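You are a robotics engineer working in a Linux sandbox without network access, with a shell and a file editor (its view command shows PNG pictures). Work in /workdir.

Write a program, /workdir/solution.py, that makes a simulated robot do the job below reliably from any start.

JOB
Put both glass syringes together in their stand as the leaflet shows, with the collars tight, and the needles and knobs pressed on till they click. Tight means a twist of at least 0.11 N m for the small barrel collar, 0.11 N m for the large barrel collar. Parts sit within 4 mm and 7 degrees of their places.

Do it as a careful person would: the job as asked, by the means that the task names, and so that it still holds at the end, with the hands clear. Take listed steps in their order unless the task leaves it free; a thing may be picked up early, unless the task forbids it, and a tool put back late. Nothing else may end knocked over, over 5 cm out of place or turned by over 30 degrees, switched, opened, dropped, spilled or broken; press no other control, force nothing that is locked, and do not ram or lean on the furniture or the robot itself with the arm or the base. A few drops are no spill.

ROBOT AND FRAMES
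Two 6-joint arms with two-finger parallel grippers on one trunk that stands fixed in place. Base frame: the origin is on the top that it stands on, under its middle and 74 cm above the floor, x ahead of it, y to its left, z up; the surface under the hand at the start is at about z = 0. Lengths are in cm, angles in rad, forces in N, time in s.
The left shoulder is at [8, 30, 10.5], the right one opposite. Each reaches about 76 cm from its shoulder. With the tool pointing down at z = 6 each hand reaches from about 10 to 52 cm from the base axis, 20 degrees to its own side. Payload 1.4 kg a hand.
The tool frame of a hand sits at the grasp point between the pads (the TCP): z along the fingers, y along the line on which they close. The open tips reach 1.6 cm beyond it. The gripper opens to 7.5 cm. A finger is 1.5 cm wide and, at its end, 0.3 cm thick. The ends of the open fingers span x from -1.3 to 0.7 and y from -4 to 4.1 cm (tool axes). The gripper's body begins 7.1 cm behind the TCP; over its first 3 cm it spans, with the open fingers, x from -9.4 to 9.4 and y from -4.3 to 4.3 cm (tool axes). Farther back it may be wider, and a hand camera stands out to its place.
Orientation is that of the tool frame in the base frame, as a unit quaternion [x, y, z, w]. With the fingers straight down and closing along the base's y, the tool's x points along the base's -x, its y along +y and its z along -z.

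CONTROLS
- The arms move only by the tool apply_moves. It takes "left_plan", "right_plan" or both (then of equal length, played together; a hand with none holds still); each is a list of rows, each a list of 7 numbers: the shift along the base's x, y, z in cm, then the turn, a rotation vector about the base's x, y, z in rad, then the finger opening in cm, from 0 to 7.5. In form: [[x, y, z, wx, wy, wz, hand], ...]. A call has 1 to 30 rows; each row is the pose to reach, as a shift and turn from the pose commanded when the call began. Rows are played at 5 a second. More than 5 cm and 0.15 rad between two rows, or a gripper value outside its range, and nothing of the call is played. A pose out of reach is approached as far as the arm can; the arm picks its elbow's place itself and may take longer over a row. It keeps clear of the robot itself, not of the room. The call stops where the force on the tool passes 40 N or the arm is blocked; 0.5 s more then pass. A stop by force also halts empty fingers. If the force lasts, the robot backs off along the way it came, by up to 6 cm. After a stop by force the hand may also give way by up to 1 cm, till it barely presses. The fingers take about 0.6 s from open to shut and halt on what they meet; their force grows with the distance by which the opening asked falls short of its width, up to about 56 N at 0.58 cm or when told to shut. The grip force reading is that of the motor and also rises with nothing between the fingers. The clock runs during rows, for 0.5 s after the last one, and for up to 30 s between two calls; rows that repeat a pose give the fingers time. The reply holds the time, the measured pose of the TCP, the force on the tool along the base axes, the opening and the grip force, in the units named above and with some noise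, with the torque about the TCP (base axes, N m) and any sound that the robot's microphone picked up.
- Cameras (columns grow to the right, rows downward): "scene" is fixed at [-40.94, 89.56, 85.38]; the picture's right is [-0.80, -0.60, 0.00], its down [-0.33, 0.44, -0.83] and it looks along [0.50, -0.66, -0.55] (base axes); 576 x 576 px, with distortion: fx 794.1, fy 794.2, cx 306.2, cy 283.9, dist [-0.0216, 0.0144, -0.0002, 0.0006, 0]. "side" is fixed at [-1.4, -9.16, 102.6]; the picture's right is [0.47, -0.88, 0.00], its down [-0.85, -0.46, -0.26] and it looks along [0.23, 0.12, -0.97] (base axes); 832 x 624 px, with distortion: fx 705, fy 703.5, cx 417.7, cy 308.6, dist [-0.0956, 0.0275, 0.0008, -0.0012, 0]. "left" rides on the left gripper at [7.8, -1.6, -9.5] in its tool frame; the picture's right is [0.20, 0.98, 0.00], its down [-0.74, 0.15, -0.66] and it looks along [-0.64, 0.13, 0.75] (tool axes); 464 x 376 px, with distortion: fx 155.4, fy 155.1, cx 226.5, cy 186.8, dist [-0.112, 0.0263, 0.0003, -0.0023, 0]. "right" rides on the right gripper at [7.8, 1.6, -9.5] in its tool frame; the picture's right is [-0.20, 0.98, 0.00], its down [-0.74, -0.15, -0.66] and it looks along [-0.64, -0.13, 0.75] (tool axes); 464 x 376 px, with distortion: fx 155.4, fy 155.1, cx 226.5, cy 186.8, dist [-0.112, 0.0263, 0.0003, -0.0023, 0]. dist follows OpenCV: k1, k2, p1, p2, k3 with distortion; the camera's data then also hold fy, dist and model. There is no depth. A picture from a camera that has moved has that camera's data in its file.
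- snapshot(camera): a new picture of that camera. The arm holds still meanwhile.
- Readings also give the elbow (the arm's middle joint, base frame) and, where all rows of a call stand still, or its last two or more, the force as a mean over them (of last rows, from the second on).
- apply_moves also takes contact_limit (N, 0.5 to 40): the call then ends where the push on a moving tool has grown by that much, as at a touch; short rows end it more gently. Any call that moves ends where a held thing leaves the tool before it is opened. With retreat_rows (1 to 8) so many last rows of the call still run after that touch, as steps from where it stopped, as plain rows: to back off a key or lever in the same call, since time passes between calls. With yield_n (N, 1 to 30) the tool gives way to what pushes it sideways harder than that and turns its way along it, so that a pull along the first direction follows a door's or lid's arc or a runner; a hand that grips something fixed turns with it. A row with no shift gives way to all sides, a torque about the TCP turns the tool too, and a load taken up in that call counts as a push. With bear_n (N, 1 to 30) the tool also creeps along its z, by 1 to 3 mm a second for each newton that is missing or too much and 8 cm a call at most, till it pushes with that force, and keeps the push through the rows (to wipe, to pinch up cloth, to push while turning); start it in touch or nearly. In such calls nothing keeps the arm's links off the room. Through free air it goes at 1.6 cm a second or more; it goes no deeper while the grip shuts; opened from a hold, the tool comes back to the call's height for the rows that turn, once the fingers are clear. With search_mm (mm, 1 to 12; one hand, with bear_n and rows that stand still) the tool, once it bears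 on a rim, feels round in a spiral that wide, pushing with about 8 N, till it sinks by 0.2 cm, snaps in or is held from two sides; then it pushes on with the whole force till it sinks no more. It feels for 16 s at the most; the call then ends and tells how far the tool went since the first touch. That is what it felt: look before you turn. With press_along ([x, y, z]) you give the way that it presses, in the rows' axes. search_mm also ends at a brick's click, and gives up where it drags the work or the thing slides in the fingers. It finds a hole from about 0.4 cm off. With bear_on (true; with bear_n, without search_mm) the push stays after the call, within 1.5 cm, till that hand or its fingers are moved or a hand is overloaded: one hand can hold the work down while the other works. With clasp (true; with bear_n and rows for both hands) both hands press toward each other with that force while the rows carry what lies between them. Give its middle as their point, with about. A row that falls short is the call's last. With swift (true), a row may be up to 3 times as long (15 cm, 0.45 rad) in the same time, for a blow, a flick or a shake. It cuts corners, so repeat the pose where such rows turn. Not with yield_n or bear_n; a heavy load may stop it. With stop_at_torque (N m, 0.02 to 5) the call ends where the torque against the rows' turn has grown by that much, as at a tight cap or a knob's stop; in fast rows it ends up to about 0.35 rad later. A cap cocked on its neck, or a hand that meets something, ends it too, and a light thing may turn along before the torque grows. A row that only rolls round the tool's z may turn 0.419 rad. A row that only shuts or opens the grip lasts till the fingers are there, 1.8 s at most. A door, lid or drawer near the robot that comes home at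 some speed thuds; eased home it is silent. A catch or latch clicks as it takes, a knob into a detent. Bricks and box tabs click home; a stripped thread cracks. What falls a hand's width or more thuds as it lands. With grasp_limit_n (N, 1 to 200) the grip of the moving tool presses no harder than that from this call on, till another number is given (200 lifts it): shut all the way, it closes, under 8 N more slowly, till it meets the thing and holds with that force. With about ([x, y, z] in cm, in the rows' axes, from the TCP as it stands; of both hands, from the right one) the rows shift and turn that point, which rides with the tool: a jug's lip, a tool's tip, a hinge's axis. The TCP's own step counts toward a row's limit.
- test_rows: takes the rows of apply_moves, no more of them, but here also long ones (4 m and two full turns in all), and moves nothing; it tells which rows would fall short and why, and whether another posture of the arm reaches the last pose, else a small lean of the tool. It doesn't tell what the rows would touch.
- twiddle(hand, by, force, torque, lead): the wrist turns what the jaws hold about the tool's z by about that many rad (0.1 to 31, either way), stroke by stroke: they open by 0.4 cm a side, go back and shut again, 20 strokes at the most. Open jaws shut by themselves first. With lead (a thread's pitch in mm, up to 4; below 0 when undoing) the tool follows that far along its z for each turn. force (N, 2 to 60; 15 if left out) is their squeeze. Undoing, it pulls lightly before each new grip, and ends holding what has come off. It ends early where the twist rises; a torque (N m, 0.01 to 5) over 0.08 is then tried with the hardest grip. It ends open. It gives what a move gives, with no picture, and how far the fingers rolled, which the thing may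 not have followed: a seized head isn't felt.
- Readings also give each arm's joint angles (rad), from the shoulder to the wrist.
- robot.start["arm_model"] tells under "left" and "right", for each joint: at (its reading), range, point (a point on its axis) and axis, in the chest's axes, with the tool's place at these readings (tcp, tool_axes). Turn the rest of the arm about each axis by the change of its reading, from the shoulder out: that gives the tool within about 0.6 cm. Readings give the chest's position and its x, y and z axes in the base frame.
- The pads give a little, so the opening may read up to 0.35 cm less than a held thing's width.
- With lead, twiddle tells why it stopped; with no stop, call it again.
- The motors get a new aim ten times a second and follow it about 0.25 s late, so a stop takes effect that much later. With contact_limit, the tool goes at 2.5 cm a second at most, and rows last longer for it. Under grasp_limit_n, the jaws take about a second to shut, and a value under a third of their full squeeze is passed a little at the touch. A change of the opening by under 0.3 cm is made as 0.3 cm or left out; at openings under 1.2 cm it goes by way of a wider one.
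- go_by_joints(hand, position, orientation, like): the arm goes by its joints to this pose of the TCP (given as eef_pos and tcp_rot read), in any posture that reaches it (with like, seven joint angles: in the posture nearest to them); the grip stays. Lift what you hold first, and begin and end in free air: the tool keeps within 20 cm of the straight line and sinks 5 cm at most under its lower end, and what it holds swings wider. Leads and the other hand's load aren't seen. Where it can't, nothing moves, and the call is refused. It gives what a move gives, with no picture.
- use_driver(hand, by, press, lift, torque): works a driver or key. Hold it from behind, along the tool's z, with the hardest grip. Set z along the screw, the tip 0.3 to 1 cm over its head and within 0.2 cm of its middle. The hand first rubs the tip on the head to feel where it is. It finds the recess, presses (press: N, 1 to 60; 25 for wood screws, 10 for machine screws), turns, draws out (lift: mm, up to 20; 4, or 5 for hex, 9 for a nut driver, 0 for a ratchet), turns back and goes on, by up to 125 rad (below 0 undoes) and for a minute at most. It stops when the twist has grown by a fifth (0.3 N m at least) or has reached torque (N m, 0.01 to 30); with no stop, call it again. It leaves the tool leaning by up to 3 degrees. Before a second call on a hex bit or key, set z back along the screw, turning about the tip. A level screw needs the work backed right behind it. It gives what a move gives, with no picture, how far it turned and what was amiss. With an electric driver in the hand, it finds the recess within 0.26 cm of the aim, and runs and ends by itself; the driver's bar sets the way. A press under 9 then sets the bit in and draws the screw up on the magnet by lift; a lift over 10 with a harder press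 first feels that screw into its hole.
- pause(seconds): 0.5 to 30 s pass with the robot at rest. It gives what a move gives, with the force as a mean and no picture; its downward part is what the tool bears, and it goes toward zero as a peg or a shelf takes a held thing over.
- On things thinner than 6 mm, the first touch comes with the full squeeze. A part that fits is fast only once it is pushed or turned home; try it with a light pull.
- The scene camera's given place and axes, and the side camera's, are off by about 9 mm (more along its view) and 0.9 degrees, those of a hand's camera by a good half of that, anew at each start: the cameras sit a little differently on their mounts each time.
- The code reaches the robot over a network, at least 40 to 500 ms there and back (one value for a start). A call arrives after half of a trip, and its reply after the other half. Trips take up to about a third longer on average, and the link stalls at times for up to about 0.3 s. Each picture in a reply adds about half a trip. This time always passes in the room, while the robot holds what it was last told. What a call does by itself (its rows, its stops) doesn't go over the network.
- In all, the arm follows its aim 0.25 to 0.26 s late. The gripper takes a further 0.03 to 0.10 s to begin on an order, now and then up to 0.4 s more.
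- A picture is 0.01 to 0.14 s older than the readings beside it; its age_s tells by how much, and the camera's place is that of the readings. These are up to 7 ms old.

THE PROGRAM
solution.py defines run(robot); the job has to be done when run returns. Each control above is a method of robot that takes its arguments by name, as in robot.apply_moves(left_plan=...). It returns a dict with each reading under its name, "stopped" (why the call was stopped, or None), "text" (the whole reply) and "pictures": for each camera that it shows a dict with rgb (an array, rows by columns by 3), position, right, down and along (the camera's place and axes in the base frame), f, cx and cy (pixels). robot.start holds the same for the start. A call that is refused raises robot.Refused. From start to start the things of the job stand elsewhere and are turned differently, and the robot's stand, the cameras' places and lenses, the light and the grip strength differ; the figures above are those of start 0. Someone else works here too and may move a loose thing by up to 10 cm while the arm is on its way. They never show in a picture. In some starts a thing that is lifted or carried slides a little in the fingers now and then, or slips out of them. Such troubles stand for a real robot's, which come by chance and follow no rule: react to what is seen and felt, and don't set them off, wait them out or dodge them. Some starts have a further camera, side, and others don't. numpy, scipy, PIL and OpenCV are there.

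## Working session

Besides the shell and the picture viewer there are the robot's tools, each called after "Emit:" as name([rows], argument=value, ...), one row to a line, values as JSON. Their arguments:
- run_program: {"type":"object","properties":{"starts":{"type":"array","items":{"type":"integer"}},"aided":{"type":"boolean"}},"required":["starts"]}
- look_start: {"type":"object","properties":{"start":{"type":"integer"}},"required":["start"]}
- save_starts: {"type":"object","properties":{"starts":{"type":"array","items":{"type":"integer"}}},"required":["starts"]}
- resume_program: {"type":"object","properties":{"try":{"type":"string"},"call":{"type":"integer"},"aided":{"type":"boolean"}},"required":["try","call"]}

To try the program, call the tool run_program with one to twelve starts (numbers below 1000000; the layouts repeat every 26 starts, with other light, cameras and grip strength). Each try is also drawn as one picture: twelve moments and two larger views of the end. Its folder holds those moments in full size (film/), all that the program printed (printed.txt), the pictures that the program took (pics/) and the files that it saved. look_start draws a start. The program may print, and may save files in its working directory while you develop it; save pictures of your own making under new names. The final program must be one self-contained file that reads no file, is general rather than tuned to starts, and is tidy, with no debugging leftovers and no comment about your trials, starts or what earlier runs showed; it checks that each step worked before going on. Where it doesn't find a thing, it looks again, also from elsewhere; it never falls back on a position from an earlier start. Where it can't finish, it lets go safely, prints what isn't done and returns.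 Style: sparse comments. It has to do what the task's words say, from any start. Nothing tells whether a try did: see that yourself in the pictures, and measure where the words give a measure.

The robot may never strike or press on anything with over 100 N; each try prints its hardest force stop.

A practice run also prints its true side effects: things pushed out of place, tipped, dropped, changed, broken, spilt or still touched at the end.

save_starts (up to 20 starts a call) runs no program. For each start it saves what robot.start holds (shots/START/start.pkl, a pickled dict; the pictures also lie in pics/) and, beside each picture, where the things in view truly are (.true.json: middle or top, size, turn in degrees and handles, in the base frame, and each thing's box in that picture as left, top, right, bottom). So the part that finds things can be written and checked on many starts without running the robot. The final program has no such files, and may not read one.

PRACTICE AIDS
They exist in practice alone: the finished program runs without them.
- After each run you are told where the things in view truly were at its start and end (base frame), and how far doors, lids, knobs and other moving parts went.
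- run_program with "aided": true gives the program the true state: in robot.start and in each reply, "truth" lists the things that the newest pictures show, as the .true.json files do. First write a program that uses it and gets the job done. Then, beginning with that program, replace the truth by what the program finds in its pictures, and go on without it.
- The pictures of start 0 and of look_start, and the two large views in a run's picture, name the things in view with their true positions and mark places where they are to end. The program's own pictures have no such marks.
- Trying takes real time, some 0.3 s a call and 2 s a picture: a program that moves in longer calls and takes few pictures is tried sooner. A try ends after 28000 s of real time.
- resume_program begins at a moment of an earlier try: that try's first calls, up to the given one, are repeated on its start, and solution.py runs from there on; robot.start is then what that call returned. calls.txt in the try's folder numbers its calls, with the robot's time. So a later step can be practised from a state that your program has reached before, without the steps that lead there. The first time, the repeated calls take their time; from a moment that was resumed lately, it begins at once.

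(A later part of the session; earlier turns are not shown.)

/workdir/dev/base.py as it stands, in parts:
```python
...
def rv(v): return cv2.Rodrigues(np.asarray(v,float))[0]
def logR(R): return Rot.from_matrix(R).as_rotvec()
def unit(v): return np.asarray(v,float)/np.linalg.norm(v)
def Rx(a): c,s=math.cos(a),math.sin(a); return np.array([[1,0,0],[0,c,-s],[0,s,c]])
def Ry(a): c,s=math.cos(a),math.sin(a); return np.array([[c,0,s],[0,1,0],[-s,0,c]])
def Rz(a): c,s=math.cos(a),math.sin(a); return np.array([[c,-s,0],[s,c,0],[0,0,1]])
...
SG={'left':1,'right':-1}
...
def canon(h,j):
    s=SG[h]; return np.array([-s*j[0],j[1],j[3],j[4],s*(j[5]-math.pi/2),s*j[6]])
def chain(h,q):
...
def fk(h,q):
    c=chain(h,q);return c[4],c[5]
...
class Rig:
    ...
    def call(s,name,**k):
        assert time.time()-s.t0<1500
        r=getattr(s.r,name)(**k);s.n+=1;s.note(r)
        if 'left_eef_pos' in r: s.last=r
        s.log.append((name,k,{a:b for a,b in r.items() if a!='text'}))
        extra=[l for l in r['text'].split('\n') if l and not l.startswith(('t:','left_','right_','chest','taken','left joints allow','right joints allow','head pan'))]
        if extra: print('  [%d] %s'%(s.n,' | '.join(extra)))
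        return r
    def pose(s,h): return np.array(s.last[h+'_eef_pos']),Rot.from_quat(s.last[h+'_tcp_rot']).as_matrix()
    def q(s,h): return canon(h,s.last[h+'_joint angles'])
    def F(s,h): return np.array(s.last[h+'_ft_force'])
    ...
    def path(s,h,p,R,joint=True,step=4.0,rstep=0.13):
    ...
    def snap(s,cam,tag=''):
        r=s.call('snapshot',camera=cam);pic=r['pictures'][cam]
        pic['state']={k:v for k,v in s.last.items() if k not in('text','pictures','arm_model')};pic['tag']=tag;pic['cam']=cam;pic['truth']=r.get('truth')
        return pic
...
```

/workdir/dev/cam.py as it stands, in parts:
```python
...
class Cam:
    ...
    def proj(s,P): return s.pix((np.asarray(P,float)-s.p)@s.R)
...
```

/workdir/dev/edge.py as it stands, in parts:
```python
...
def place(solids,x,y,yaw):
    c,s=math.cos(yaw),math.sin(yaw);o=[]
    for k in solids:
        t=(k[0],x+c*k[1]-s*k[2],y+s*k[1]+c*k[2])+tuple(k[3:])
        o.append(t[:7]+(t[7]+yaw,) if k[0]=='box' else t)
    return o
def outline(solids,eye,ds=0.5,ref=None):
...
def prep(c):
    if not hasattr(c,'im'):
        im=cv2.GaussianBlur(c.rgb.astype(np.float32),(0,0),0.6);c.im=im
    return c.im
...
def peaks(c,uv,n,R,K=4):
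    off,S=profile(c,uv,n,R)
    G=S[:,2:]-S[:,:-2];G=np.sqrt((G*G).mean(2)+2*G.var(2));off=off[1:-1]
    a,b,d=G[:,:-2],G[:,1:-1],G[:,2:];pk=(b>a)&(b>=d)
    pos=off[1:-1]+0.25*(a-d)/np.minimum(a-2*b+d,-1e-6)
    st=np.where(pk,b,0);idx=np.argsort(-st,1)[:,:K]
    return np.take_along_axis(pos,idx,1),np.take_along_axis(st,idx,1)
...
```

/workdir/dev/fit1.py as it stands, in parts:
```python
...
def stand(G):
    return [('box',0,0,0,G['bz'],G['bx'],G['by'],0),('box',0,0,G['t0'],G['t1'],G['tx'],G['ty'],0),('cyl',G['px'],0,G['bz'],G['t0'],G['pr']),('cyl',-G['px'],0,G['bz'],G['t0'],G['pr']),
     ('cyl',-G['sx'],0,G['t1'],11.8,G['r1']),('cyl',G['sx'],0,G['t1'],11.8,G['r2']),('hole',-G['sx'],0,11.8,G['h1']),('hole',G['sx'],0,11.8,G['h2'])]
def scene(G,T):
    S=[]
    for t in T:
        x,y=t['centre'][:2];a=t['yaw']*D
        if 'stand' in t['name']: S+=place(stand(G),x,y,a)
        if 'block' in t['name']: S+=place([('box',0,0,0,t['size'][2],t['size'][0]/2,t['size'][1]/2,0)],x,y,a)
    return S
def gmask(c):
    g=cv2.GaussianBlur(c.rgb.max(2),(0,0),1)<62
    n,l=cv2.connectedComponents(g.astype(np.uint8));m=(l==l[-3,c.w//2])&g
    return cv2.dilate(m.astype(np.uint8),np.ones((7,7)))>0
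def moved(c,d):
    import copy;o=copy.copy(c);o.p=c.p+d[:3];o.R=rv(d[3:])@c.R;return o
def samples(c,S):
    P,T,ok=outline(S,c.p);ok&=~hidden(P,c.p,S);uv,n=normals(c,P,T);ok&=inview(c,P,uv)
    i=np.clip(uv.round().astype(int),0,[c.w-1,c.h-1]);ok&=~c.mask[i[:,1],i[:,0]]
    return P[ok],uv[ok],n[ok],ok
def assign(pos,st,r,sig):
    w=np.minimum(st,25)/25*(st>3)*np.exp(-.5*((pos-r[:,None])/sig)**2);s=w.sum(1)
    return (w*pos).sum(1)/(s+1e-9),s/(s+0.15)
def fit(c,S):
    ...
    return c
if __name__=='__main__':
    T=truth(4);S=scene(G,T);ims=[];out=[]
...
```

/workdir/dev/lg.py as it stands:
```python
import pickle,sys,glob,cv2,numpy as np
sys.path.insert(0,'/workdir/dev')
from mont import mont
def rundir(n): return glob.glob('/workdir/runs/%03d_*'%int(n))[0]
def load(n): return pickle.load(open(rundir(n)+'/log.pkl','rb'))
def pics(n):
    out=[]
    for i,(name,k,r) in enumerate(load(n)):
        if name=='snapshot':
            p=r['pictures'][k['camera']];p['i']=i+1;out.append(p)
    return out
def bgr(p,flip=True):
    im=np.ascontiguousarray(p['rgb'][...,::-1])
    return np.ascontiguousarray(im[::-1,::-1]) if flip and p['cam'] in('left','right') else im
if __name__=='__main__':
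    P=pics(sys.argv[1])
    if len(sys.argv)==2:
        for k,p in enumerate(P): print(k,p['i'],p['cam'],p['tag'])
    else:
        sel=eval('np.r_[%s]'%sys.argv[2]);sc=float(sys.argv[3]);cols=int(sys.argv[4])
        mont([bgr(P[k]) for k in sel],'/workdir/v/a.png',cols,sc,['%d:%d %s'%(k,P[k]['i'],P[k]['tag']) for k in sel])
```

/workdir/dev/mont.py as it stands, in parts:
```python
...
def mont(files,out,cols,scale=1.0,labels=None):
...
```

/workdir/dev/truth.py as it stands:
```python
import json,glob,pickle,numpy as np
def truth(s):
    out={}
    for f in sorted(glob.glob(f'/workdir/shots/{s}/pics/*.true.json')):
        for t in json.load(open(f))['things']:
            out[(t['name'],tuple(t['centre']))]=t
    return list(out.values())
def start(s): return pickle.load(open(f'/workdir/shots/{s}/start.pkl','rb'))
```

```bash
cd /workdir; cat > dev/cal1.py <<'E'
from fit1 import *
G=dict(bx=11,by=5,bz=1.25,tx=10.5,ty=2.25,t0=9.2,t1=9.6,px=9.2,pr=.58,sx=5,r1=1.9,r2=1.9,h1=1.035,h2=1.24)
def getpics(run):
    L=pickle.load(open('/workdir/runs/%s/log.pkl'%run,'rb'));out=[];prev={}
    for i,(name,k,r) in enumerate(L):
        if name=='snapshot':
            p=r['pictures'][k['camera']];p['i']=i+1;out.append(p)
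    return out
def tool(p):
    h=p['cam'];return np.array(p['state'][h+'_eef_pos']),Rot.from_quat(p['state'][h+'_tcp_rot']).as_matrix()
def refine(c,S,sched):
    for R,sigs in sched:
        P,uv,n,_=samples(c,S);pos,st=peaks(c,uv,n,R)
        J=np.array([((moved(c,e*1e-3).proj(P)-uv)*n).sum(1)*1e3 for e in np.eye(6)]).T;d=np.zeros(6)
        for sig in np.repeat(sigs,3):
            y,w=assign(pos,st,J@d,sig);H=J.T@(J*w[:,None]);d=np.linalg.solve(H+np.diag([1,1,1,100,100,100])*sig**2,J.T@(w*y))
        c=moved(c,d)
    c.q=w.mean();c.rms=math.sqrt((w*(y-J@d)**2).sum()/w.sum());c.H=H;c.n=len(P)
    return c
if __name__=='__main__':
  for st in(4,13,25):
    T=truth(st);S=scene(G,T);out=[]
    for p in getpics('008_start%d'%st):
        if p['tag']=='grip': continue
        c0=Cam(p);c0.mask=gmask(c0);c=fit(c0,S) if p['tag']=='cal' else c0
        out.append(dict(h=p['cam'],tag=p['tag'],i=p['i'],q=canon(p['cam'],p['state'][p['cam']+'_joint angles']),tool=tool(p),c0=(c0.p,c0.R),c=(c.p,c.R),qual=getattr(c,'q',0)))
    pickle.dump(out,open('/workdir/v/cal%d.pkl'%st,'wb'))
    for h in SG:
        o=[x for x in out if x['h']==h and x['tag']=='cal'];print(st,h,np.round(np.sort([x['qual'] for x in o]),2))
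E
time timeout 550 python3 dev/cal1.py
```

```text
4 left [0.65 0.68 0.68 0.69 0.7  0.71 0.71 0.71 0.71 0.72 0.72 0.72 0.72 0.72 0.73 0.73 0.73 0.73 0.73 0.73 0.73 0.74 0.74 0.74 0.74 0.75 0.75 0.75 0.75 0.75 0.75 0.76 0.76 0.76 0.76 0.77]
4 right [0.56 0.67 0.72 0.73 0.74 0.74 0.74 0.74 0.75 0.75 0.75 0.75 0.75 0.75 0.76 0.76 0.76 0.76 0.76 0.76 0.76 0.77 0.77 0.77 0.77 0.77 0.77 0.77 0.77 0.77 0.77 0.78 0.78 0.79 0.79 0.79]
13 left [0.67 0.67 0.67 0.67 0.68 0.69 0.69 0.69 0.69 0.7  0.7  0.7  0.7  0.7  0.71 0.71 0.71 0.71 0.71 0.71 0.71 0.71 0.72 0.72 0.72 0.73 0.73 0.73 0.73 0.73 0.74 0.74 0.74 0.74 0.75 0.75]
13 right [0.62 0.64 0.64 0.65 0.65 0.66 0.66 0.67 0.67 0.67 0.67 0.68 0.68 0.69 0.69 0.69 0.69 0.7  0.7  0.71 0.71 0.71 0.71 0.71 0.72 0.72 0.73 0.73 0.73 0.73 0.73 0.74 0.74 0.74 0.74 0.76]
25 left [0.7  0.72 0.72 0.72 0.73 0.73 0.73 0.73 0.74 0.74 0.74 0.74 0.74 0.74 0.74 0.74 0.75 0.75 0.75 0.75 0.75 0.75 0.75 0.75 0.75 0.76 0.76 0.76 0.77 0.77 0.77 0.77 0.77 0.77 0.79 0.79]
25 right [0.48 0.62 0.69 0.7  0.71 0.71 0.71 0.71 0.71 0.71 0.71 0.71 0.71 0.71 0.72 0.72 0.72 0.73 0.73 0.73 0.74 0.74 0.74 0.74 0.74 0.74 0.74 0.75 0.75 0.75 0.75 0.76 0.76 0.76 0.78 0.78]
real	0m42.619s
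user	0m42.039s
sys	0m0.676s
```

```bash
cd /workdir; cat > dev/cal2.py <<'E'
import sys;sys.path.insert(0,'/workdir/dev')
from base import *
from scipy.optimize import least_squares
def axes(h,q):
    p2,p3,p4,w,p,R,B=chain(h,q);A=Rz(q[0])
    return np.array([Z,A[:,1],A[:,1],A[:,1],B[:,0],-R[:,2]]),np.array([[6,30*SG[h],0],p2,p3,p4,w,w])
def grav(h,q):
    p2,p3,p4,w,p,R,B=chain(h,q);a,o=axes(h,q)
    M=[(1,1.2,(p2+p3)/2),(2,1.0,(p3+p4)/2),(3,.45,(p4+w)/2),(4,.4,w+R@[4.4-4.4,0,2]),(5,.6,w+R@[0.5,0,9])]
    return np.array([sum(np.cross(c-o[j],-Z*m*9.81)@a[j] for k,m,c in M if k>=j)/100 for j in range(6)])
def model(x,v,terms):
    h=x['h'];dq=v[:6].copy();k=12
    for t in terms: dq+=v[k:k+6]*x[t];k+=6
    p,R=fk(h,x['q']+dq);p0,R0_=fk(h,x['q']);pt,Rt=x['tool']
    mp=Rt.T@(x['c0'][0]-pt)+v[6:9];mR=rv(v[9:12])@Rt.T@x['c0'][1]
    return p+R@mp,R@mR
def res(v,X,terms):
    o=[]
    for x in X:
        p,R=model(x,v,terms);o.append(np.r_[x['c'][0]-p,logR(x['c'][1]@R.T)*20])
    return np.array(o)
if __name__=='__main__':
  for st in(4,13,25):
    A=pickle.load(open('/workdir/v/cal%d.pkl'%st,'rb'))
    for h in SG:
        X=[x for x in A if x['h']==h];pq=X[0]['q']
        for x in X: x['g']=grav(h,x['q']);x['s']=np.tanh(x['g']/.1);x['d']=np.sign(x['q']-pq);pq=x['q'];x['l']=x['q']-[0,.5,1.3,.8,0,0]
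        X=[x for x in X if x['tag']=='cal' and x['qual']>.6]
        print(st,h,'fk check',max(np.linalg.norm(fk(h,x['q'])[0]-x['tool'][0]) for x in X).round(2))
        for terms in([],['g'],['d'],['g','d'],['l'],['l','g','d']):
            n=12+6*len(terms);r=least_squares(lambda v:np.r_[res(v,X,terms).ravel(),v*.02],np.zeros(n),loss='soft_l1',f_scale=.1);v=r.x;e=res(v,X,terms)
            print('  ',terms,'med',np.median(abs(e),0)*[1,1,1,1/20/D,1/20/D,1/20/D]*1.48)
            if terms in([],['g','d']): print('       dq',v[:6]/D,'mount',v[6:9],v[9:12]/D,'\n       ',v[12:]/D)
E
time timeout 550 python3 dev/cal2.py
```

```text
4 left fk check 0.07
   [] med [0.114 0.164 0.162 0.256 0.326 0.182]
       dq [-0.778 -1.188  1.692 -2.87  -1.006 -2.586] mount [-0.225 -1.514 -0.317] [-0.904  0.639 -4.841] 
        []
   ['g'] med [0.103 0.192 0.154 0.318 0.265 0.161]
   ['d'] med [0.1   0.15  0.18  0.283 0.302 0.156]
   ['g', 'd'] med [0.094 0.164 0.13  0.34  0.29  0.153]
       dq [ -0.764  -1.713   3.085  -3.164  -0.98  -10.734] mount [-0.849 -3.174 -0.275] [ -0.831   0.472 -12.971] 
        [  0.      0.114  -0.256   0.739   1.1   348.988  -0.025  -0.097  -0.193  -0.123   0.052  -0.043]
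   ['l'] med [0.133 0.179 0.143 0.331 0.242 0.229]
   ['l', 'g', 'd'] med [0.113 0.169 0.118 0.281 0.255 0.192]
4 right fk check 0.08
   [] med [0.127 0.144 0.132 0.209 0.173 0.158]
       dq [ -1.102  -0.037   0.846   1.371   0.816 -51.097] mount [ -2.935 -10.314  -1.043] [ -0.239   0.178 -51.978] 
        []
   ['g'] med [0.12  0.139 0.099 0.172 0.183 0.159]
   ['d'] med [0.102 0.121 0.115 0.165 0.151 0.161]
   ['g', 'd'] med [0.107 0.108 0.102 0.165 0.135 0.126]
       dq [ -1.122   0.209  -2.962   2.251   0.796 -48.252] mount [-2.438 -9.932 -0.921] [ -0.441  -0.113 -49.151] 
        [ 0.     0.017  0.604 -0.525  0.483 65.283 -0.209  0.078  0.079  0.021 -0.173  0.018]
   ['l'] med [0.106 0.106 0.071 0.196 0.194 0.132]
   ['l', 'g', 'd'] med [0.098 0.099 0.054 0.202 0.151 0.127]
13 left fk check 0.07
   [] med [0.088 0.073 0.174 0.148 0.076 0.165]
       dq [ 0.187  1.008 -0.923  2.181  1.171 -6.626] mount [ 0.255 -1.121  0.07 ] [-0.058  0.149 -4.375] 
        []
   ['g'] med [0.076 0.059 0.147 0.152 0.121 0.132]
   ['d'] med [0.069 0.066 0.196 0.132 0.102 0.116]
   ['g', 'd'] med [0.068 0.061 0.12  0.152 0.112 0.118]
       dq [ 0.208  1.107 -6.469  2.516  1.188 -5.829] mount [ 0.359 -0.975  0.046] [-0.015  0.254 -3.596] 
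        [   0.      -0.006    1.039   -0.831   -0.589 -105.381   -0.139    0.078    0.044    0.069   -0.084   -0.087]
   ['l'] med [0.083 0.079 0.121 0.134 0.106 0.159]
   ['l', 'g', 'd'] med [0.06  0.056 0.082 0.154 0.117 0.134]
13 right fk check 0.06
   [] med [0.174 0.187 0.079 0.182 0.199 0.364]
       dq [ -0.741  -0.07    1.002   0.584   0.303 -55.793] mount [ -3.348 -10.66   -0.06 ] [ -1.125  -0.109 -54.036] 
        []
   ['g'] med [0.151 0.155 0.065 0.145 0.302 0.348]
   ['d'] med [0.127 0.118 0.087 0.212 0.146 0.265]
   ['g', 'd'] med [0.131 0.116 0.082 0.165 0.232 0.299]
       dq [ -0.734  -0.235  -1.398   0.541   0.287 -60.445] mount [ -4.056 -11.425  -0.105] [ -1.011   0.099 -58.667] 
        [  0.      0.068   0.417  -0.066  -0.826 -16.178  -0.205  -0.026  -0.03    0.044  -0.112  -0.178]
   ['l'] med [0.171 0.179 0.062 0.122 0.238 0.226]
   ['l', 'g', 'd'] med [0.097 0.124 0.068 0.133 0.242 0.205]
25 left fk check 0.08
   [] med [0.144 0.17  0.262 0.188 0.331 0.219]
       dq [-2.068 -0.809  1.172 -2.668  2.558 -8.658] mount [ 0.323 -2.127 -1.659] [-1.262  0.091 -8.381] 
        []
   ['g'] med [0.118 0.207 0.179 0.181 0.21  0.194]
   ['d'] med [0.145 0.119 0.223 0.176 0.318 0.21 ]
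   ['g', 'd'] med [0.111 0.19  0.185 0.225 0.191 0.196]
       dq [ -2.149  -1.447   5.221  -3.147   2.64  -13.218] mount [-0.022 -3.081 -1.636] [ -1.205   0.112 -13.053] 
        [  -0.       0.129   -0.753    0.891    0.042 -252.66     0.014   -0.116   -0.05    -0.015    0.006    0.065]
   ['l'] med [0.144 0.142 0.175 0.233 0.18  0.199]
   ['l', 'g', 'd'] med [0.13  0.147 0.164 0.234 0.135 0.143]
25 right fk check 0.1
   [] med [0.063 0.059 0.15  0.156 0.129 0.27 ]
       dq [-0.115  0.034  0.769 -0.208 -0.422 53.091] mount [-5.554  9.728 -1.145] [ 0.137 -0.417 55.195] 
        []
   ['g'] med [0.061 0.058 0.134 0.19  0.128 0.276]
   ['d'] med [0.074 0.077 0.141 0.179 0.136 0.289]
   ['g', 'd'] med [0.06  0.066 0.133 0.175 0.129 0.281]
       dq [-0.099 -0.047  2.034 -0.385 -0.423 55.555] mount [-6.028 10.012 -1.098] [ 0.158 -0.476 57.663] 
        [  -0.       0.008   -0.245    0.488    0.206 -179.228   -0.054    0.101    0.009   -0.016    0.023    0.074]
   ['l'] med [0.072 0.057 0.155 0.165 0.125 0.299]
   ['l', 'g', 'd'] med [0.068 0.066 0.128 0.165 0.103 0.244]
real	1m32.620s
user	1m32.653s
sys	0m0.101s
```

```bash
cd /workdir; cat > dev/cal3.py <<'E'
from cal1 import *
from cal2 import axes,grav
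names=['bx','by','bz','tx','ty','t0','t1','px','pr','sx','r1','r2','h1','h2','top']
def scene2(v,objs):
    g=dict(zip(names,v));S=[]
    for i,t in enumerate(objs):
        d=v[len(names)+3*i:][:3];x,y,a=t['centre'][0]+d[0],t['centre'][1]+d[1],(t['yaw']+d[2])*D
        if 'stand' in t['name']:
            s=stand(g);s[4]=s[4][:4]+(g['top'],)+s[4][5:];s[5]=s[5][:4]+(g['top'],)+s[5][5:];s[6]=s[6][:3]+(g['top'],s[6][4]);s[7]=s[7][:3]+(g['top'],s[7][4]);S+=place(s,x,y,a)
        else: S+=place([('box',0,0,0,t['size'][2],t['size'][0]/2,t['size'][1]/2,0)],x,y,a)
    return S
def pose(x,a,e):
    p,R=fk(x.hand,x.qq+a[:6]+e);return p+R@(x.mp+a[6:9]),R@rv(a[9:12])@x.mR
def campose_jac(x,a,e):
    q=x.qq+a[:6]+e;A,O=axes(x.hand,q);p,R=fk(x.hand,q);c=pose(x,a,e)[0]
    J=np.zeros((6,12));J[:3,:6]=np.cross(A,c-O).T;J[3:,:6]=A.T;J[:3,6:9]=R;J[3:,9:]=R;return J
st=int(sys.argv[1]);G['top']=11.8
T=truth(st);objs=[t for t in T if 'stand' in t['name'] or 'block' in t['name']]
old={x['i']:x for x in pickle.load(open('v/cal%d.pkl'%st,'rb'))};C=[]
for p in getpics('008_start%d'%st):
    if p['tag']=='grip': continue
    c=Cam(p);c.mask=gmask(c);prep(c);c.hand=p['cam'];c.tag=p['tag'];c.qq=canon(c.hand,p['state'][c.hand+'_joint angles']);pt,Rt=tool(p);c.qq=ik(c.hand,pt,Rt);c.mp=Rt.T@(c.p-pt);c.mR=Rt.T@c.R;c.e=np.zeros(6);c.old=old[p['i']];C.append(c)
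A={}
for h in SG:
    a=np.zeros(12);X=[c for c in C if c.hand==h and c.tag=='cal' and c.old['qual']>.65]
    for it in range(6):
        H=np.diag(np.r_[np.full(6,1/(1.5*D)**2),np.full(3,1/.4**2),np.full(3,1/(.5*D)**2)]);b=-H@a
        for c in X:
            p,R=pose(c,a,c.e);r=np.r_[c.old['c'][0]-p,logR(c.old['c'][1]@R.T)];W=np.r_[[1/.2**2]*3,[1/(.3*D)**2]*3];W=W/(1+(r*r*W).sum()/10);J=campose_jac(c,a,c.e);H+=J.T@(J*W[:,None]);b+=J.T@(W*r)
        a=a+np.linalg.solve(H,b)
    A[h]=a
v0=np.r_[[G[n] for n in names],np.zeros(3*len(objs))];v=v0.copy();nv=len(v)
sd=np.r_[np.full(len(names),.1),np.tile([.03,.03,.3],len(objs))]
pa=np.r_[np.full(6,1/(1.5*D)**2),np.full(3,1/.4**2),np.full(3,1/(.5*D)**2)];pe=np.full(6,1/(.2*D)**2)
for it,(Rr,sig) in enumerate([(5,2),(4,1.5),(3,1),(3,.8),(3,.7),(3,.6),(3,.6)]):
    S=scene2(v,objs);Sd=[scene2(v+e*1e-3,objs) for e in np.eye(nv)];data=[]
    for c in C:
        c.p,c.R=pose(c,A[c.hand],c.e);P,uv,n,ok=samples(c,S);pos,stg=peaks(c,uv,n,Rr)
        Jc=np.array([((moved(c,e*1e-3).proj(P)-uv)*n).sum(1)*1e3 for e in np.eye(6)]).T@campose_jac(c,A[c.hand],c.e)
        if it%3==0 or True: Jv=np.array([((c.proj(outline(s,c.p,ref=S)[0][ok])-uv)*n).sum(1)*1e3 for s in Sd]).T
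        J=np.zeros((len(P),nv+30));J[:,:nv]=Jv;k=nv+12*(c.hand=='right');J[:,k:k+12]=Jc;J[:,-6:]=Jc[:,:6];data.append((J,pos,stg));c.d=np.zeros(6)
    d=np.zeros(nv+24)
    for k in range(4):
        pr=np.r_[1/sd**2,pa,pa];H=np.diag(pr);b=pr*np.r_[v0-v,-A['left'],-A['right']];back=[];ws=[]
        for c,(J,pos,stg) in zip(C,data):
            r=J@np.r_[d,c.d];y,w=assign(pos,stg,r,sig);ws.append((w.mean(),np.sqrt((w*(y-r)**2).sum()/w.sum())));w=w/(sig**2*6)*(1 if c.tag=='cal' else .2);h_=J.T@(J*w[:,None]);g=J.T@(w*y);h_[-6:,-6:]+=np.diag(pe*(1 if c.tag=='cal' else .2));g[-6:]-=pe*c.e*(1 if c.tag=='cal' else .2)
            I=np.linalg.inv(h_[-6:,-6:]);H+=h_[:-6,:-6]-h_[:-6,-6:]@I@h_[-6:,:-6];b+=g[:-6]-h_[:-6,-6:]@I@g[-6:];back.append((I,h_[-6:,:-6],g[-6:]))
        d=np.linalg.solve(H,b)
        for c,(I,B,g) in zip(C,back): c.d=I@(g-B@d)
    v=v+d[:nv];A['left']=A['left']+d[nv:nv+12];A['right']=A['right']+d[nv+12:]
    for c in C: c.e=c.e+c.d
print(st,np.mean(ws,0),dict(zip(names,v.round(3).tolist())),v[len(names):])
for h in SG:
    a=A[h];X=[c for c in C if c.hand==h];E=np.array([c.e for c in X])/D;Q=np.array([c.qq for c in X]);sg=np.sign(np.diff(Q,axis=0,prepend=Q[:1]));cal=np.array([c.tag=='cal' for c in X])
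    print(h,'dq',a[:6]/D,'mount',a[6:9],a[9:]/D,'\n  e rms',E[cal].std(0),'dir corr',(E*sg)[cal].mean(0))
    g=np.array([grav(h,c.qq) for c in X]);print('  grav slope',[round(np.polyfit(g[cal,j],E[cal,j],1)[0],3) for j in(1,2,3,4)],'q slope',[round(np.polyfit(Q[cal,j],E[cal,j],1)[0],3) for j in range(6)])
for c in C: c.p,c.R=pose(c,A[c.hand],c.e)
pickle.dump(dict(A=A,v=v,names=names,objs=objs,cams=[(c.old['i'],c.hand,c.tag,c.qq,c.e,c.p,c.R) for c in C]),open('v/bund%d.pkl'%st,'wb'))
E
(time timeout 560 python3 dev/cal3.py 4) 2>&1 & (timeout 560 python3 dev/cal3.py 13 > /tmp/c13.txt 2>&1); wait; cat /tmp/c13.txt
```

```text
4 [0.744 0.333] {'bx': 10.962, 'by': 4.995, 'bz': 1.319, 'tx': 10.49, 'ty': 2.217, 't0': 9.009, 't1': 9.617, 'px': 9.189, 'pr': 0.564, 'sx': 4.998, 'r1': 1.904, 'r2': 1.906, 'h1': 1.012, 'h2': 1.226, 'top': 11.78} [-0.006 -0.035 -0.352 -0.124 -0.074  0.067  0.108 -0.078 -0.735  0.151 -0.014 -0.593]
left dq [-0.949 -0.879  1.41  -2.853 -0.964  2.054] mount [ 0.112 -0.452 -0.337] [-0.79   0.527 -0.086] 
  e rms [0.198 0.213 0.304 0.237 0.141 0.209] dir corr [-0.04   0.079 -0.2   -0.082  0.034 -0.045]
  grav slope [np.float64(0.056), np.float64(-0.634), np.float64(0.416), np.float64(-0.071)] q slope [np.float64(-0.027), np.float64(0.331), np.float64(-0.744), np.float64(-0.491), np.float64(0.048), np.float64(-0.031)]
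right dq [-1.318  0.064  0.518  1.659  0.734  0.545] mount [ 0.526  0.282 -0.908] [-0.273 -0.024 -0.172] 
  e rms [0.135 0.156 0.173 0.145 0.106 0.079] dir corr [-0.065  0.017  0.078  0.032 -0.032  0.003]
  grav slope [np.float64(0.012), np.float64(0.403), np.float64(-0.237), np.float64(0.094)] q slope [np.float64(-0.035), np.float64(0.088), np.float64(0.28), np.float64(0.287), np.float64(-0.044), np.float64(-0.032)]

real	1m15.297s
user	1m12.903s
sys	0m0.684s
13 [0.706 0.376] {'bx': 10.985, 'by': 5.003, 'bz': 1.331, 'tx': 10.511, 'ty': 2.232, 't0': 9.026, 't1': 9.639, 'px': 9.201, 'pr': 0.557, 'sx': 4.995, 'r1': 1.913, 'r2': 1.906, 'h1': 1.004, 'h2': 1.174, 'top': 11.797} [-0.122  0.06  -0.588 -0.044  0.023  0.112 -0.052 -0.004 -0.168 -0.052  0.053 -0.285]
left dq [ 0.077  0.788 -0.825  2.234  1.322 -2.044] mount [ 0.536 -0.09   0.14 ] [ 0.143 -0.012  0.22 ] 
  e rms [0.167 0.128 0.224 0.165 0.087 0.066] dir corr [-0.08  -0.013  0.066  0.027 -0.011  0.002]
  grav slope [np.float64(-0.021), np.float64(0.617), np.float64(-0.216), np.float64(-0.003)] q slope [np.float64(-0.029), np.float64(-0.147), np.float64(0.497), np.float64(0.364), np.float64(0.004), np.float64(-0.027)]
right dq [-0.536 -0.04   0.651  0.822  0.177 -2.111] mount [0.324 0.406 0.041] [-0.633 -0.494  0.09 ] 
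  e rms [0.115 0.126 0.112 0.123 0.104 0.114] dir corr [-0.054  0.022  0.024 -0.015  0.021 -0.019]
  grav slope [np.float64(0.013), np.float64(0.143), np.float64(0.017), np.float64(-0.148)] q slope [np.float64(0.067), np.float64(0.07), np.float64(0.037), np.float64(0.04), np.float64(0.071), np.float64(-0.023)]
```

```bash
cd /workdir; (timeout 560 python3 dev/cal3.py 25 > /tmp/c25.txt 2>&1); cat /tmp/c25.txt; cat > dev/cal4.py <<'E'
from cal1 import *
src=open('/workdir/dev/cal3.py').read();exec(src[src.index('names='):src.index('def pose')])
out={}
for st in(4,13,25):
    B=pickle.load(open('v/bund%d.pkl'%st,'rb'));v=B['v'];objs=B['objs'];S=scene2(v,objs);P={p['i']:p for p in getpics('008_start%d'%st)};o=[]
    Sd=[scene2(v+e*1e-3,objs) for e in np.eye(len(v))[len(names):]]
    for i,h,tag,q,e,cp,cR in B['cams']:
        c=Cam(P[i]);c.mask=gmask(c);prep(c);pt,Rt=tool(P[i]);mp=Rt.T@(c.p-pt);mR=Rt.T@c.R;c.p=cp;c.R=cR
        c=refine(c,S,[(3,(.8,.6)),(3,(.6,.5))]);X,uv,n,ok=samples(c,S);pos,sg=peaks(c,uv,n,3);y,w=assign(pos,sg,np.zeros(len(X)),.6)
        J=np.array([((moved(c,e*1e-3).proj(X)-uv)*n).sum(1)*1e3 for e in np.eye(6)]+[((c.proj(outline(s,c.p,ref=S)[0][ok])-uv)*n).sum(1)*1e3 for s in Sd]).T
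        o.append(dict(i=i,h=h,tag=tag,q=q,mp=mp,mR=mR,p=c.p,R=c.R,H=J.T@(J*w[:,None])/(.35**2*6),g=J.T@(w*y)/(.35**2*6)))
    out[st]=o
pickle.dump(out,open('v/info.pkl','wb'))
E
time python3 dev/cal4.py
```

```text
25 [0.745 0.335] {'bx': 10.988, 'by': 4.959, 'bz': 1.274, 'tx': 10.514, 'ty': 2.236, 't0': 8.987, 't1': 9.595, 'px': 9.199, 'pr': 0.563, 'sx': 5.003, 'r1': 1.9, 'r2': 1.903, 'h1': 1.015, 'h2': 1.234, 'top': 11.757} [ 0.099  0.031  0.154  0.084 -0.01  -0.563 -0.017 -0.063 -0.164  0.133  0.065  0.153]
left dq [-2.023 -0.85   1.241 -2.849  2.421 -0.268] mount [ 0.773 -0.138 -1.618] [-1.14   0.04   0.074] 
  e rms [0.233 0.233 0.213 0.154 0.161 0.224] dir corr [-0.041  0.014 -0.106 -0.054  0.005  0.078]
  grav slope [np.float64(0.06), np.float64(-0.452), np.float64(0.254), np.float64(-0.223)] q slope [np.float64(0.218), np.float64(0.365), np.float64(-0.474), np.float64(-0.333), np.float64(0.114), np.float64(0.06)]
right dq [-0.05  -0.013  0.749 -0.202 -0.416 -1.871] mount [ 0.931 -0.44  -1.029] [-0.103 -0.438  0.426] 
  e rms [0.109 0.136 0.107 0.087 0.075 0.178] dir corr [-0.052  0.057 -0.027 -0.038  0.011  0.071]
  grav slope [np.float64(0.018), np.float64(-0.052), np.float64(0.192), np.float64(-0.02)] q slope [np.float64(0.054), np.float64(0.117), np.float64(-0.05), np.float64(-0.138), np.float64(0.015), np.float64(0.013)]
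real	0m20.285s
user	0m20.066s
sys	0m0.541s
```

```bash
cd /workdir; cat > dev/cal5.py <<'E'
import sys;sys.path.insert(0,'/workdir/dev')
from cal2 import axes,grav
from base import *
I=pickle.load(open('/workdir/v/info.pkl','rb'))
def cols(x,pq):
    h,q=x['h'],x['q'];A,O=axes(h,q);p2,p3,p4,w,p,R,B=chain(h,q);c=p+R@x['mp']
    Jq=np.vstack([np.cross(A,c-O).T,A.T]);z=np.zeros((3,3));T=lambda M:np.vstack([M,0*M])
    g=grav(h,q);rot=lambda M,o:np.vstack([np.cross(M.T,c-o).T,M])
    F=[np.eye(3),Rz(q[0]),Rz(q[0])@Ry(q[1]),Rz(q[0])@Ry(q[1]+q[2]),B,B@Rx(q[4])]
    o=dict(dq=Jq*1.5*D,mp=T(R)*.4,mr=np.vstack([z,R])*.5*D,base=T(np.eye(3))*.4,btilt=rot(np.eye(3)[:,:2],np.array([6,30*SG[h],0]))*.5*D,
      link=T(np.array([unit(p3-p2),unit(p4-p3),unit(w-p4),Rz(q[0])[:,0],Rz(q[0])[:,1]]).T)*.2,gain=Jq*(q-[0,.5,1.3,.8,0,0])*.01,
      sin=np.c_[Jq*np.sin(q),Jq*np.cos(q)]*.5*D,sin2=np.c_[Jq*np.sin(2*q),Jq*np.cos(2*q)]*.3*D,grav=(Jq*g)[:,1:5]*[.1,.1,.3,.5]*D,dirn=Jq*np.sign(q-pq)*.15*D,gsign=(Jq*np.tanh(g/.05))[:,1:]*.15*D,
      tilt=np.hstack([rot(F[j],O[j]) for j in(1,2,3,4,5)])*.3*D)
    return o,Jq,np.r_[x['p']-c,logR(x['R']@(R@x['mR']).T)]
def evid(st,terms,se,sc={},verbose=False,par=None):
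    X=I[st];H=None;const=0;pq=X[0]['q']
    for x in X:
        if 'cols' not in x: x['cols']=cols(x,pq)
        pq=x['q']
        if x['tag']!='cal': continue
        o,Jq,r=x['cols'];M=np.hstack([o[t]*sc.get(t,1) for t in terms]);n=M.shape[1];no=len(x['g'])-6;N=2*n+no
        J=np.zeros((6+no,N+6));k=n*(x['h']=='right');J[:6,k:k+n]=M;J[6:,2*n:N]=np.diag(np.tile([.05,.05,.3],no//3));J[:6,N:]=Jq*se*D;r=np.r_[r,np.zeros(no)]
        h=J.T@x['H']@J;g=J.T@(x['H']@r+x['g']);c=r@x['H']@r+2*r@x['g'];h[N:,N:]+=np.eye(6);Iv=np.linalg.inv(h[N:,N:])
        if H is None: H=np.eye(N);b=np.zeros(N)
        H+=h[:N,:N]-h[:N,N:]@Iv@h[N:,:N];b+=g[:N]-h[:N,N:]@Iv@g[N:];const+=c-g[N:]@Iv@g[N:]+np.linalg.slogdet(h[N:,N:])[1]
    v=np.linalg.solve(H,b);sd=np.sqrt(np.diag(np.linalg.inv(H)))
    if verbose:
        for a in(0,1):
            k=a*n;print(st,list(SG)[a])
            for t in terms: m=o[t].shape[1];print('   ',t,v[k:k+m].round(1),'+-',sd[k:k+m].round(1));k+=m
    return const-b@v+np.linalg.slogdet(H)[1]
if __name__=='__main__':
    cur=['dq','mp','mr'];allt=['base','btilt','link','gain','sin','sin2','grav','dirn','gsign','tilt']
    for step in range(6):
        best=min((sum(evid(s,cur,se) for s in I),se) for se in(.02,.04,.07,.1,.15,.2));print(cur,best);se=best[1]
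        r={t:sum(evid(s,cur+[t],se) for s in I)-best[0] for t in allt if t not in cur};print('   ',{k:round(v) for k,v in r.items()})
        cur.append(min(r,key=r.get))
    for s in I: evid(s,cur[:-2],se,verbose=True)
E
time python3 dev/cal5.py
```

```text
['dq', 'mp', 'mr'] (np.float64(7201.515659505427), 0.2)
    {'base': -1224, 'btilt': -731, 'link': -750, 'gain': -408, 'sin': -441, 'sin2': -416, 'grav': -154, 'dirn': -104, 'gsign': -4, 'tilt': -318}
['dq', 'mp', 'mr', 'base'] (np.float64(5798.314540337567), 0.15)
    {'btilt': -547, 'link': -54, 'gain': -62, 'sin': -87, 'sin2': -44, 'grav': -69, 'dirn': 28, 'gsign': -5, 'tilt': -181}
['dq', 'mp', 'mr', 'base', 'btilt'] (np.float64(4761.04296276493), 0.07)
    {'link': -160, 'gain': -170, 'sin': -167, 'sin2': -134, 'grav': -249, 'dirn': -158, 'gsign': -45, 'tilt': -15}
['dq', 'mp', 'mr', 'base', 'btilt', 'grav'] (np.float64(4511.914431371615), 0.07)
    {'link': 28, 'gain': 31, 'sin': 46, 'sin2': 83, 'dirn': -123, 'gsign': -3, 'tilt': 38}
['dq', 'mp', 'mr', 'base', 'btilt', 'grav', 'dirn'] (np.float64(4206.821360367055), 0.04)
    {'link': -8, 'gain': -4, 'sin': -24, 'sin2': 17, 'gsign': -79, 'tilt': -28}
['dq', 'mp', 'mr', 'base', 'btilt', 'grav', 'dirn', 'gsign'] (np.float64(4128.005180211416), 0.04)
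    {'link': -7, 'gain': 25, 'sin': 27, 'sin2': 83, 'tilt': -11}
4 left
    dq [ 0.2  0.3 -0.2 -1.8 -0.9  0.9] +- [0.1 0.  0.2 0.1 0.  0.3]
    mp [-0.1 -0.2  0.6] +- [0.1 0.2 0.1]
    mr [ 0.1  1.2 -0.2] +- [0.1 0.1 0.9]
    base [-2.2  0.6  0.3] +- [0.1 0.1 0.1]
    btilt [-0.2 -1.7] +- [0.1 0.1]
    grav [0.4 0.6 0.8 1.2] +- [0.1 0.4 0.2 0.2]
    dirn [-0.7  0.1  0.1  0.2 -0.1 -0.1] +- [0.1 0.1 0.1 0.1 0.1 0.1]
4 right
    dq [-0.4 -0.3  0.1  1.5  0.8 -0.1] +- [0.1 0.  0.2 0.1 0.  0.3]
    mp [ 1.6  1.6 -3. ] +- [0.1 0.2 0.1]
    mr [ 0.7 -0.3 -0.3] +- [0.1 0.1 0.9]
    base [ 2.4 -0.3 -0.9] +- [0.1 0.1 0.1]
    btilt [-0.  -0.7] +- [0.1 0.1]
    grav [0.6 0.2 0.9 1.7] +- [0.1 0.4 0.2 0.2]
    dirn [-0.9 -0.2 -0.   0.  -0.3 -0.2] +- [0.1 0.1 0.1 0.1 0.1 0.1]
13 left
    dq [-0.3  0.1  0.   1.3  0.5 -1. ] +- [0.1 0.  0.2 0.1 0.  0.3]
    mp [ 1.4 -0.7 -0.4] +- [0.1 0.2 0.1]
    mr [-0.4  0.1  0.5] +- [0.1 0.1 0.9]
    base [ 2.3 -0.  -0.2] +- [0.1 0.1 0.1]
    btilt [ 0.1 -1.4] +- [0.1 0.1]
    grav [0.4 0.3 1.1 0.8] +- [0.1 0.5 0.2 0.2]
    dirn [-0.9 -0.   0.1  0.2 -0.3 -0.1] +- [0.1 0.1 0.1 0.1 0.1 0.1]
13 right
    dq [-0.1  0.   0.1  0.8  0.6 -1.8] +- [0.1 0.  0.2 0.1 0.  0.3]
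    mp [ 0.6  1.6 -0. ] +- [0.1 0.2 0.1]
    mr [-0.5 -0.7  0.2] +- [0.1 0.1 0.9]
    base [ 1.8 -0.7 -0.8] +- [0.1 0.1 0.1]
    btilt [ 0.  -1.9] +- [0.1 0.1]
    grav [0.5 0.6 0.7 0.9] +- [0.1 0.4 0.2 0.2]
    dirn [-0.7 -0.   0.  -0.1 -0.1 -0.2] +- [0.1 0.1 0.1 0.1 0.1 0.1]
25 left
    dq [-0.4  0.4  0.2 -2.1  1.2 -0.7] +- [0.  0.  0.2 0.1 0.  0.3]
    mp [ 1.9  0.6 -2.5] +- [0.1 0.2 0.1]
    mr [-0.5  0.5  0. ] +- [0.1 0.1 0.9]
    base [-1.5 -0.5  1.1] +- [0.1 0.1 0.1]
    btilt [-0.4 -3.3] +- [0.1 0.1]
    grav [0.7 0.9 1.2 1.9] +- [0.1 0.4 0.2 0.2]
    dirn [-0.5 -0.  -0.  -0.   0.1  0. ] +- [0.1 0.1 0.1 0.1 0.1 0.1]
25 right
    dq [-0.2  0.3  0.1 -0.1  0.2 -1.4] +- [0.  0.1 0.2 0.1 0.  0.3]
    mp [ 2.1 -1.1 -2.4] +- [0.1 0.2 0.1]
    mr [-0.3 -0.4  0.7] +- [0.1 0.1 0.9]
    base [ 0.6 -0.2 -0.5] +- [0.1 0.1 0.1]
    btilt [ 0.4 -2.4] +- [0.1 0.1]
    grav [0.5 0.5 0.8 1.3] +- [0.1 0.5 0.2 0.2]
    dirn [-0.6  0.1  0.1 -0.1  0.   0. ] +- [0.1 0.1 0.1 0.1 0.1 0.1]
real	0m1.982s
user	0m2.265s
sys	0m0.040s
```

```bash
cd /workdir; cat > /tmp/a.py <<'E'
import sys;sys.path.insert(0,'/workdir/dev')
from cal1 import *
P=[p for p in getpics('008_start4') if p['tag']=='grip']
ims=[(255*(bgr(p)[:260,80:400]/255.)**.6).astype(np.uint8) for p in P]
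mont([ims[i] for i in(0,1,3,4,5,7)],'v/a.png',3,2)
print([p['state'][p['cam']+'_opening'] for p in P])
E
python3 /tmp/a.py
```

```text
[7.5, 3.99, 2.01, 0.0, 7.5, 3.99, 2.01, 0.0]
```

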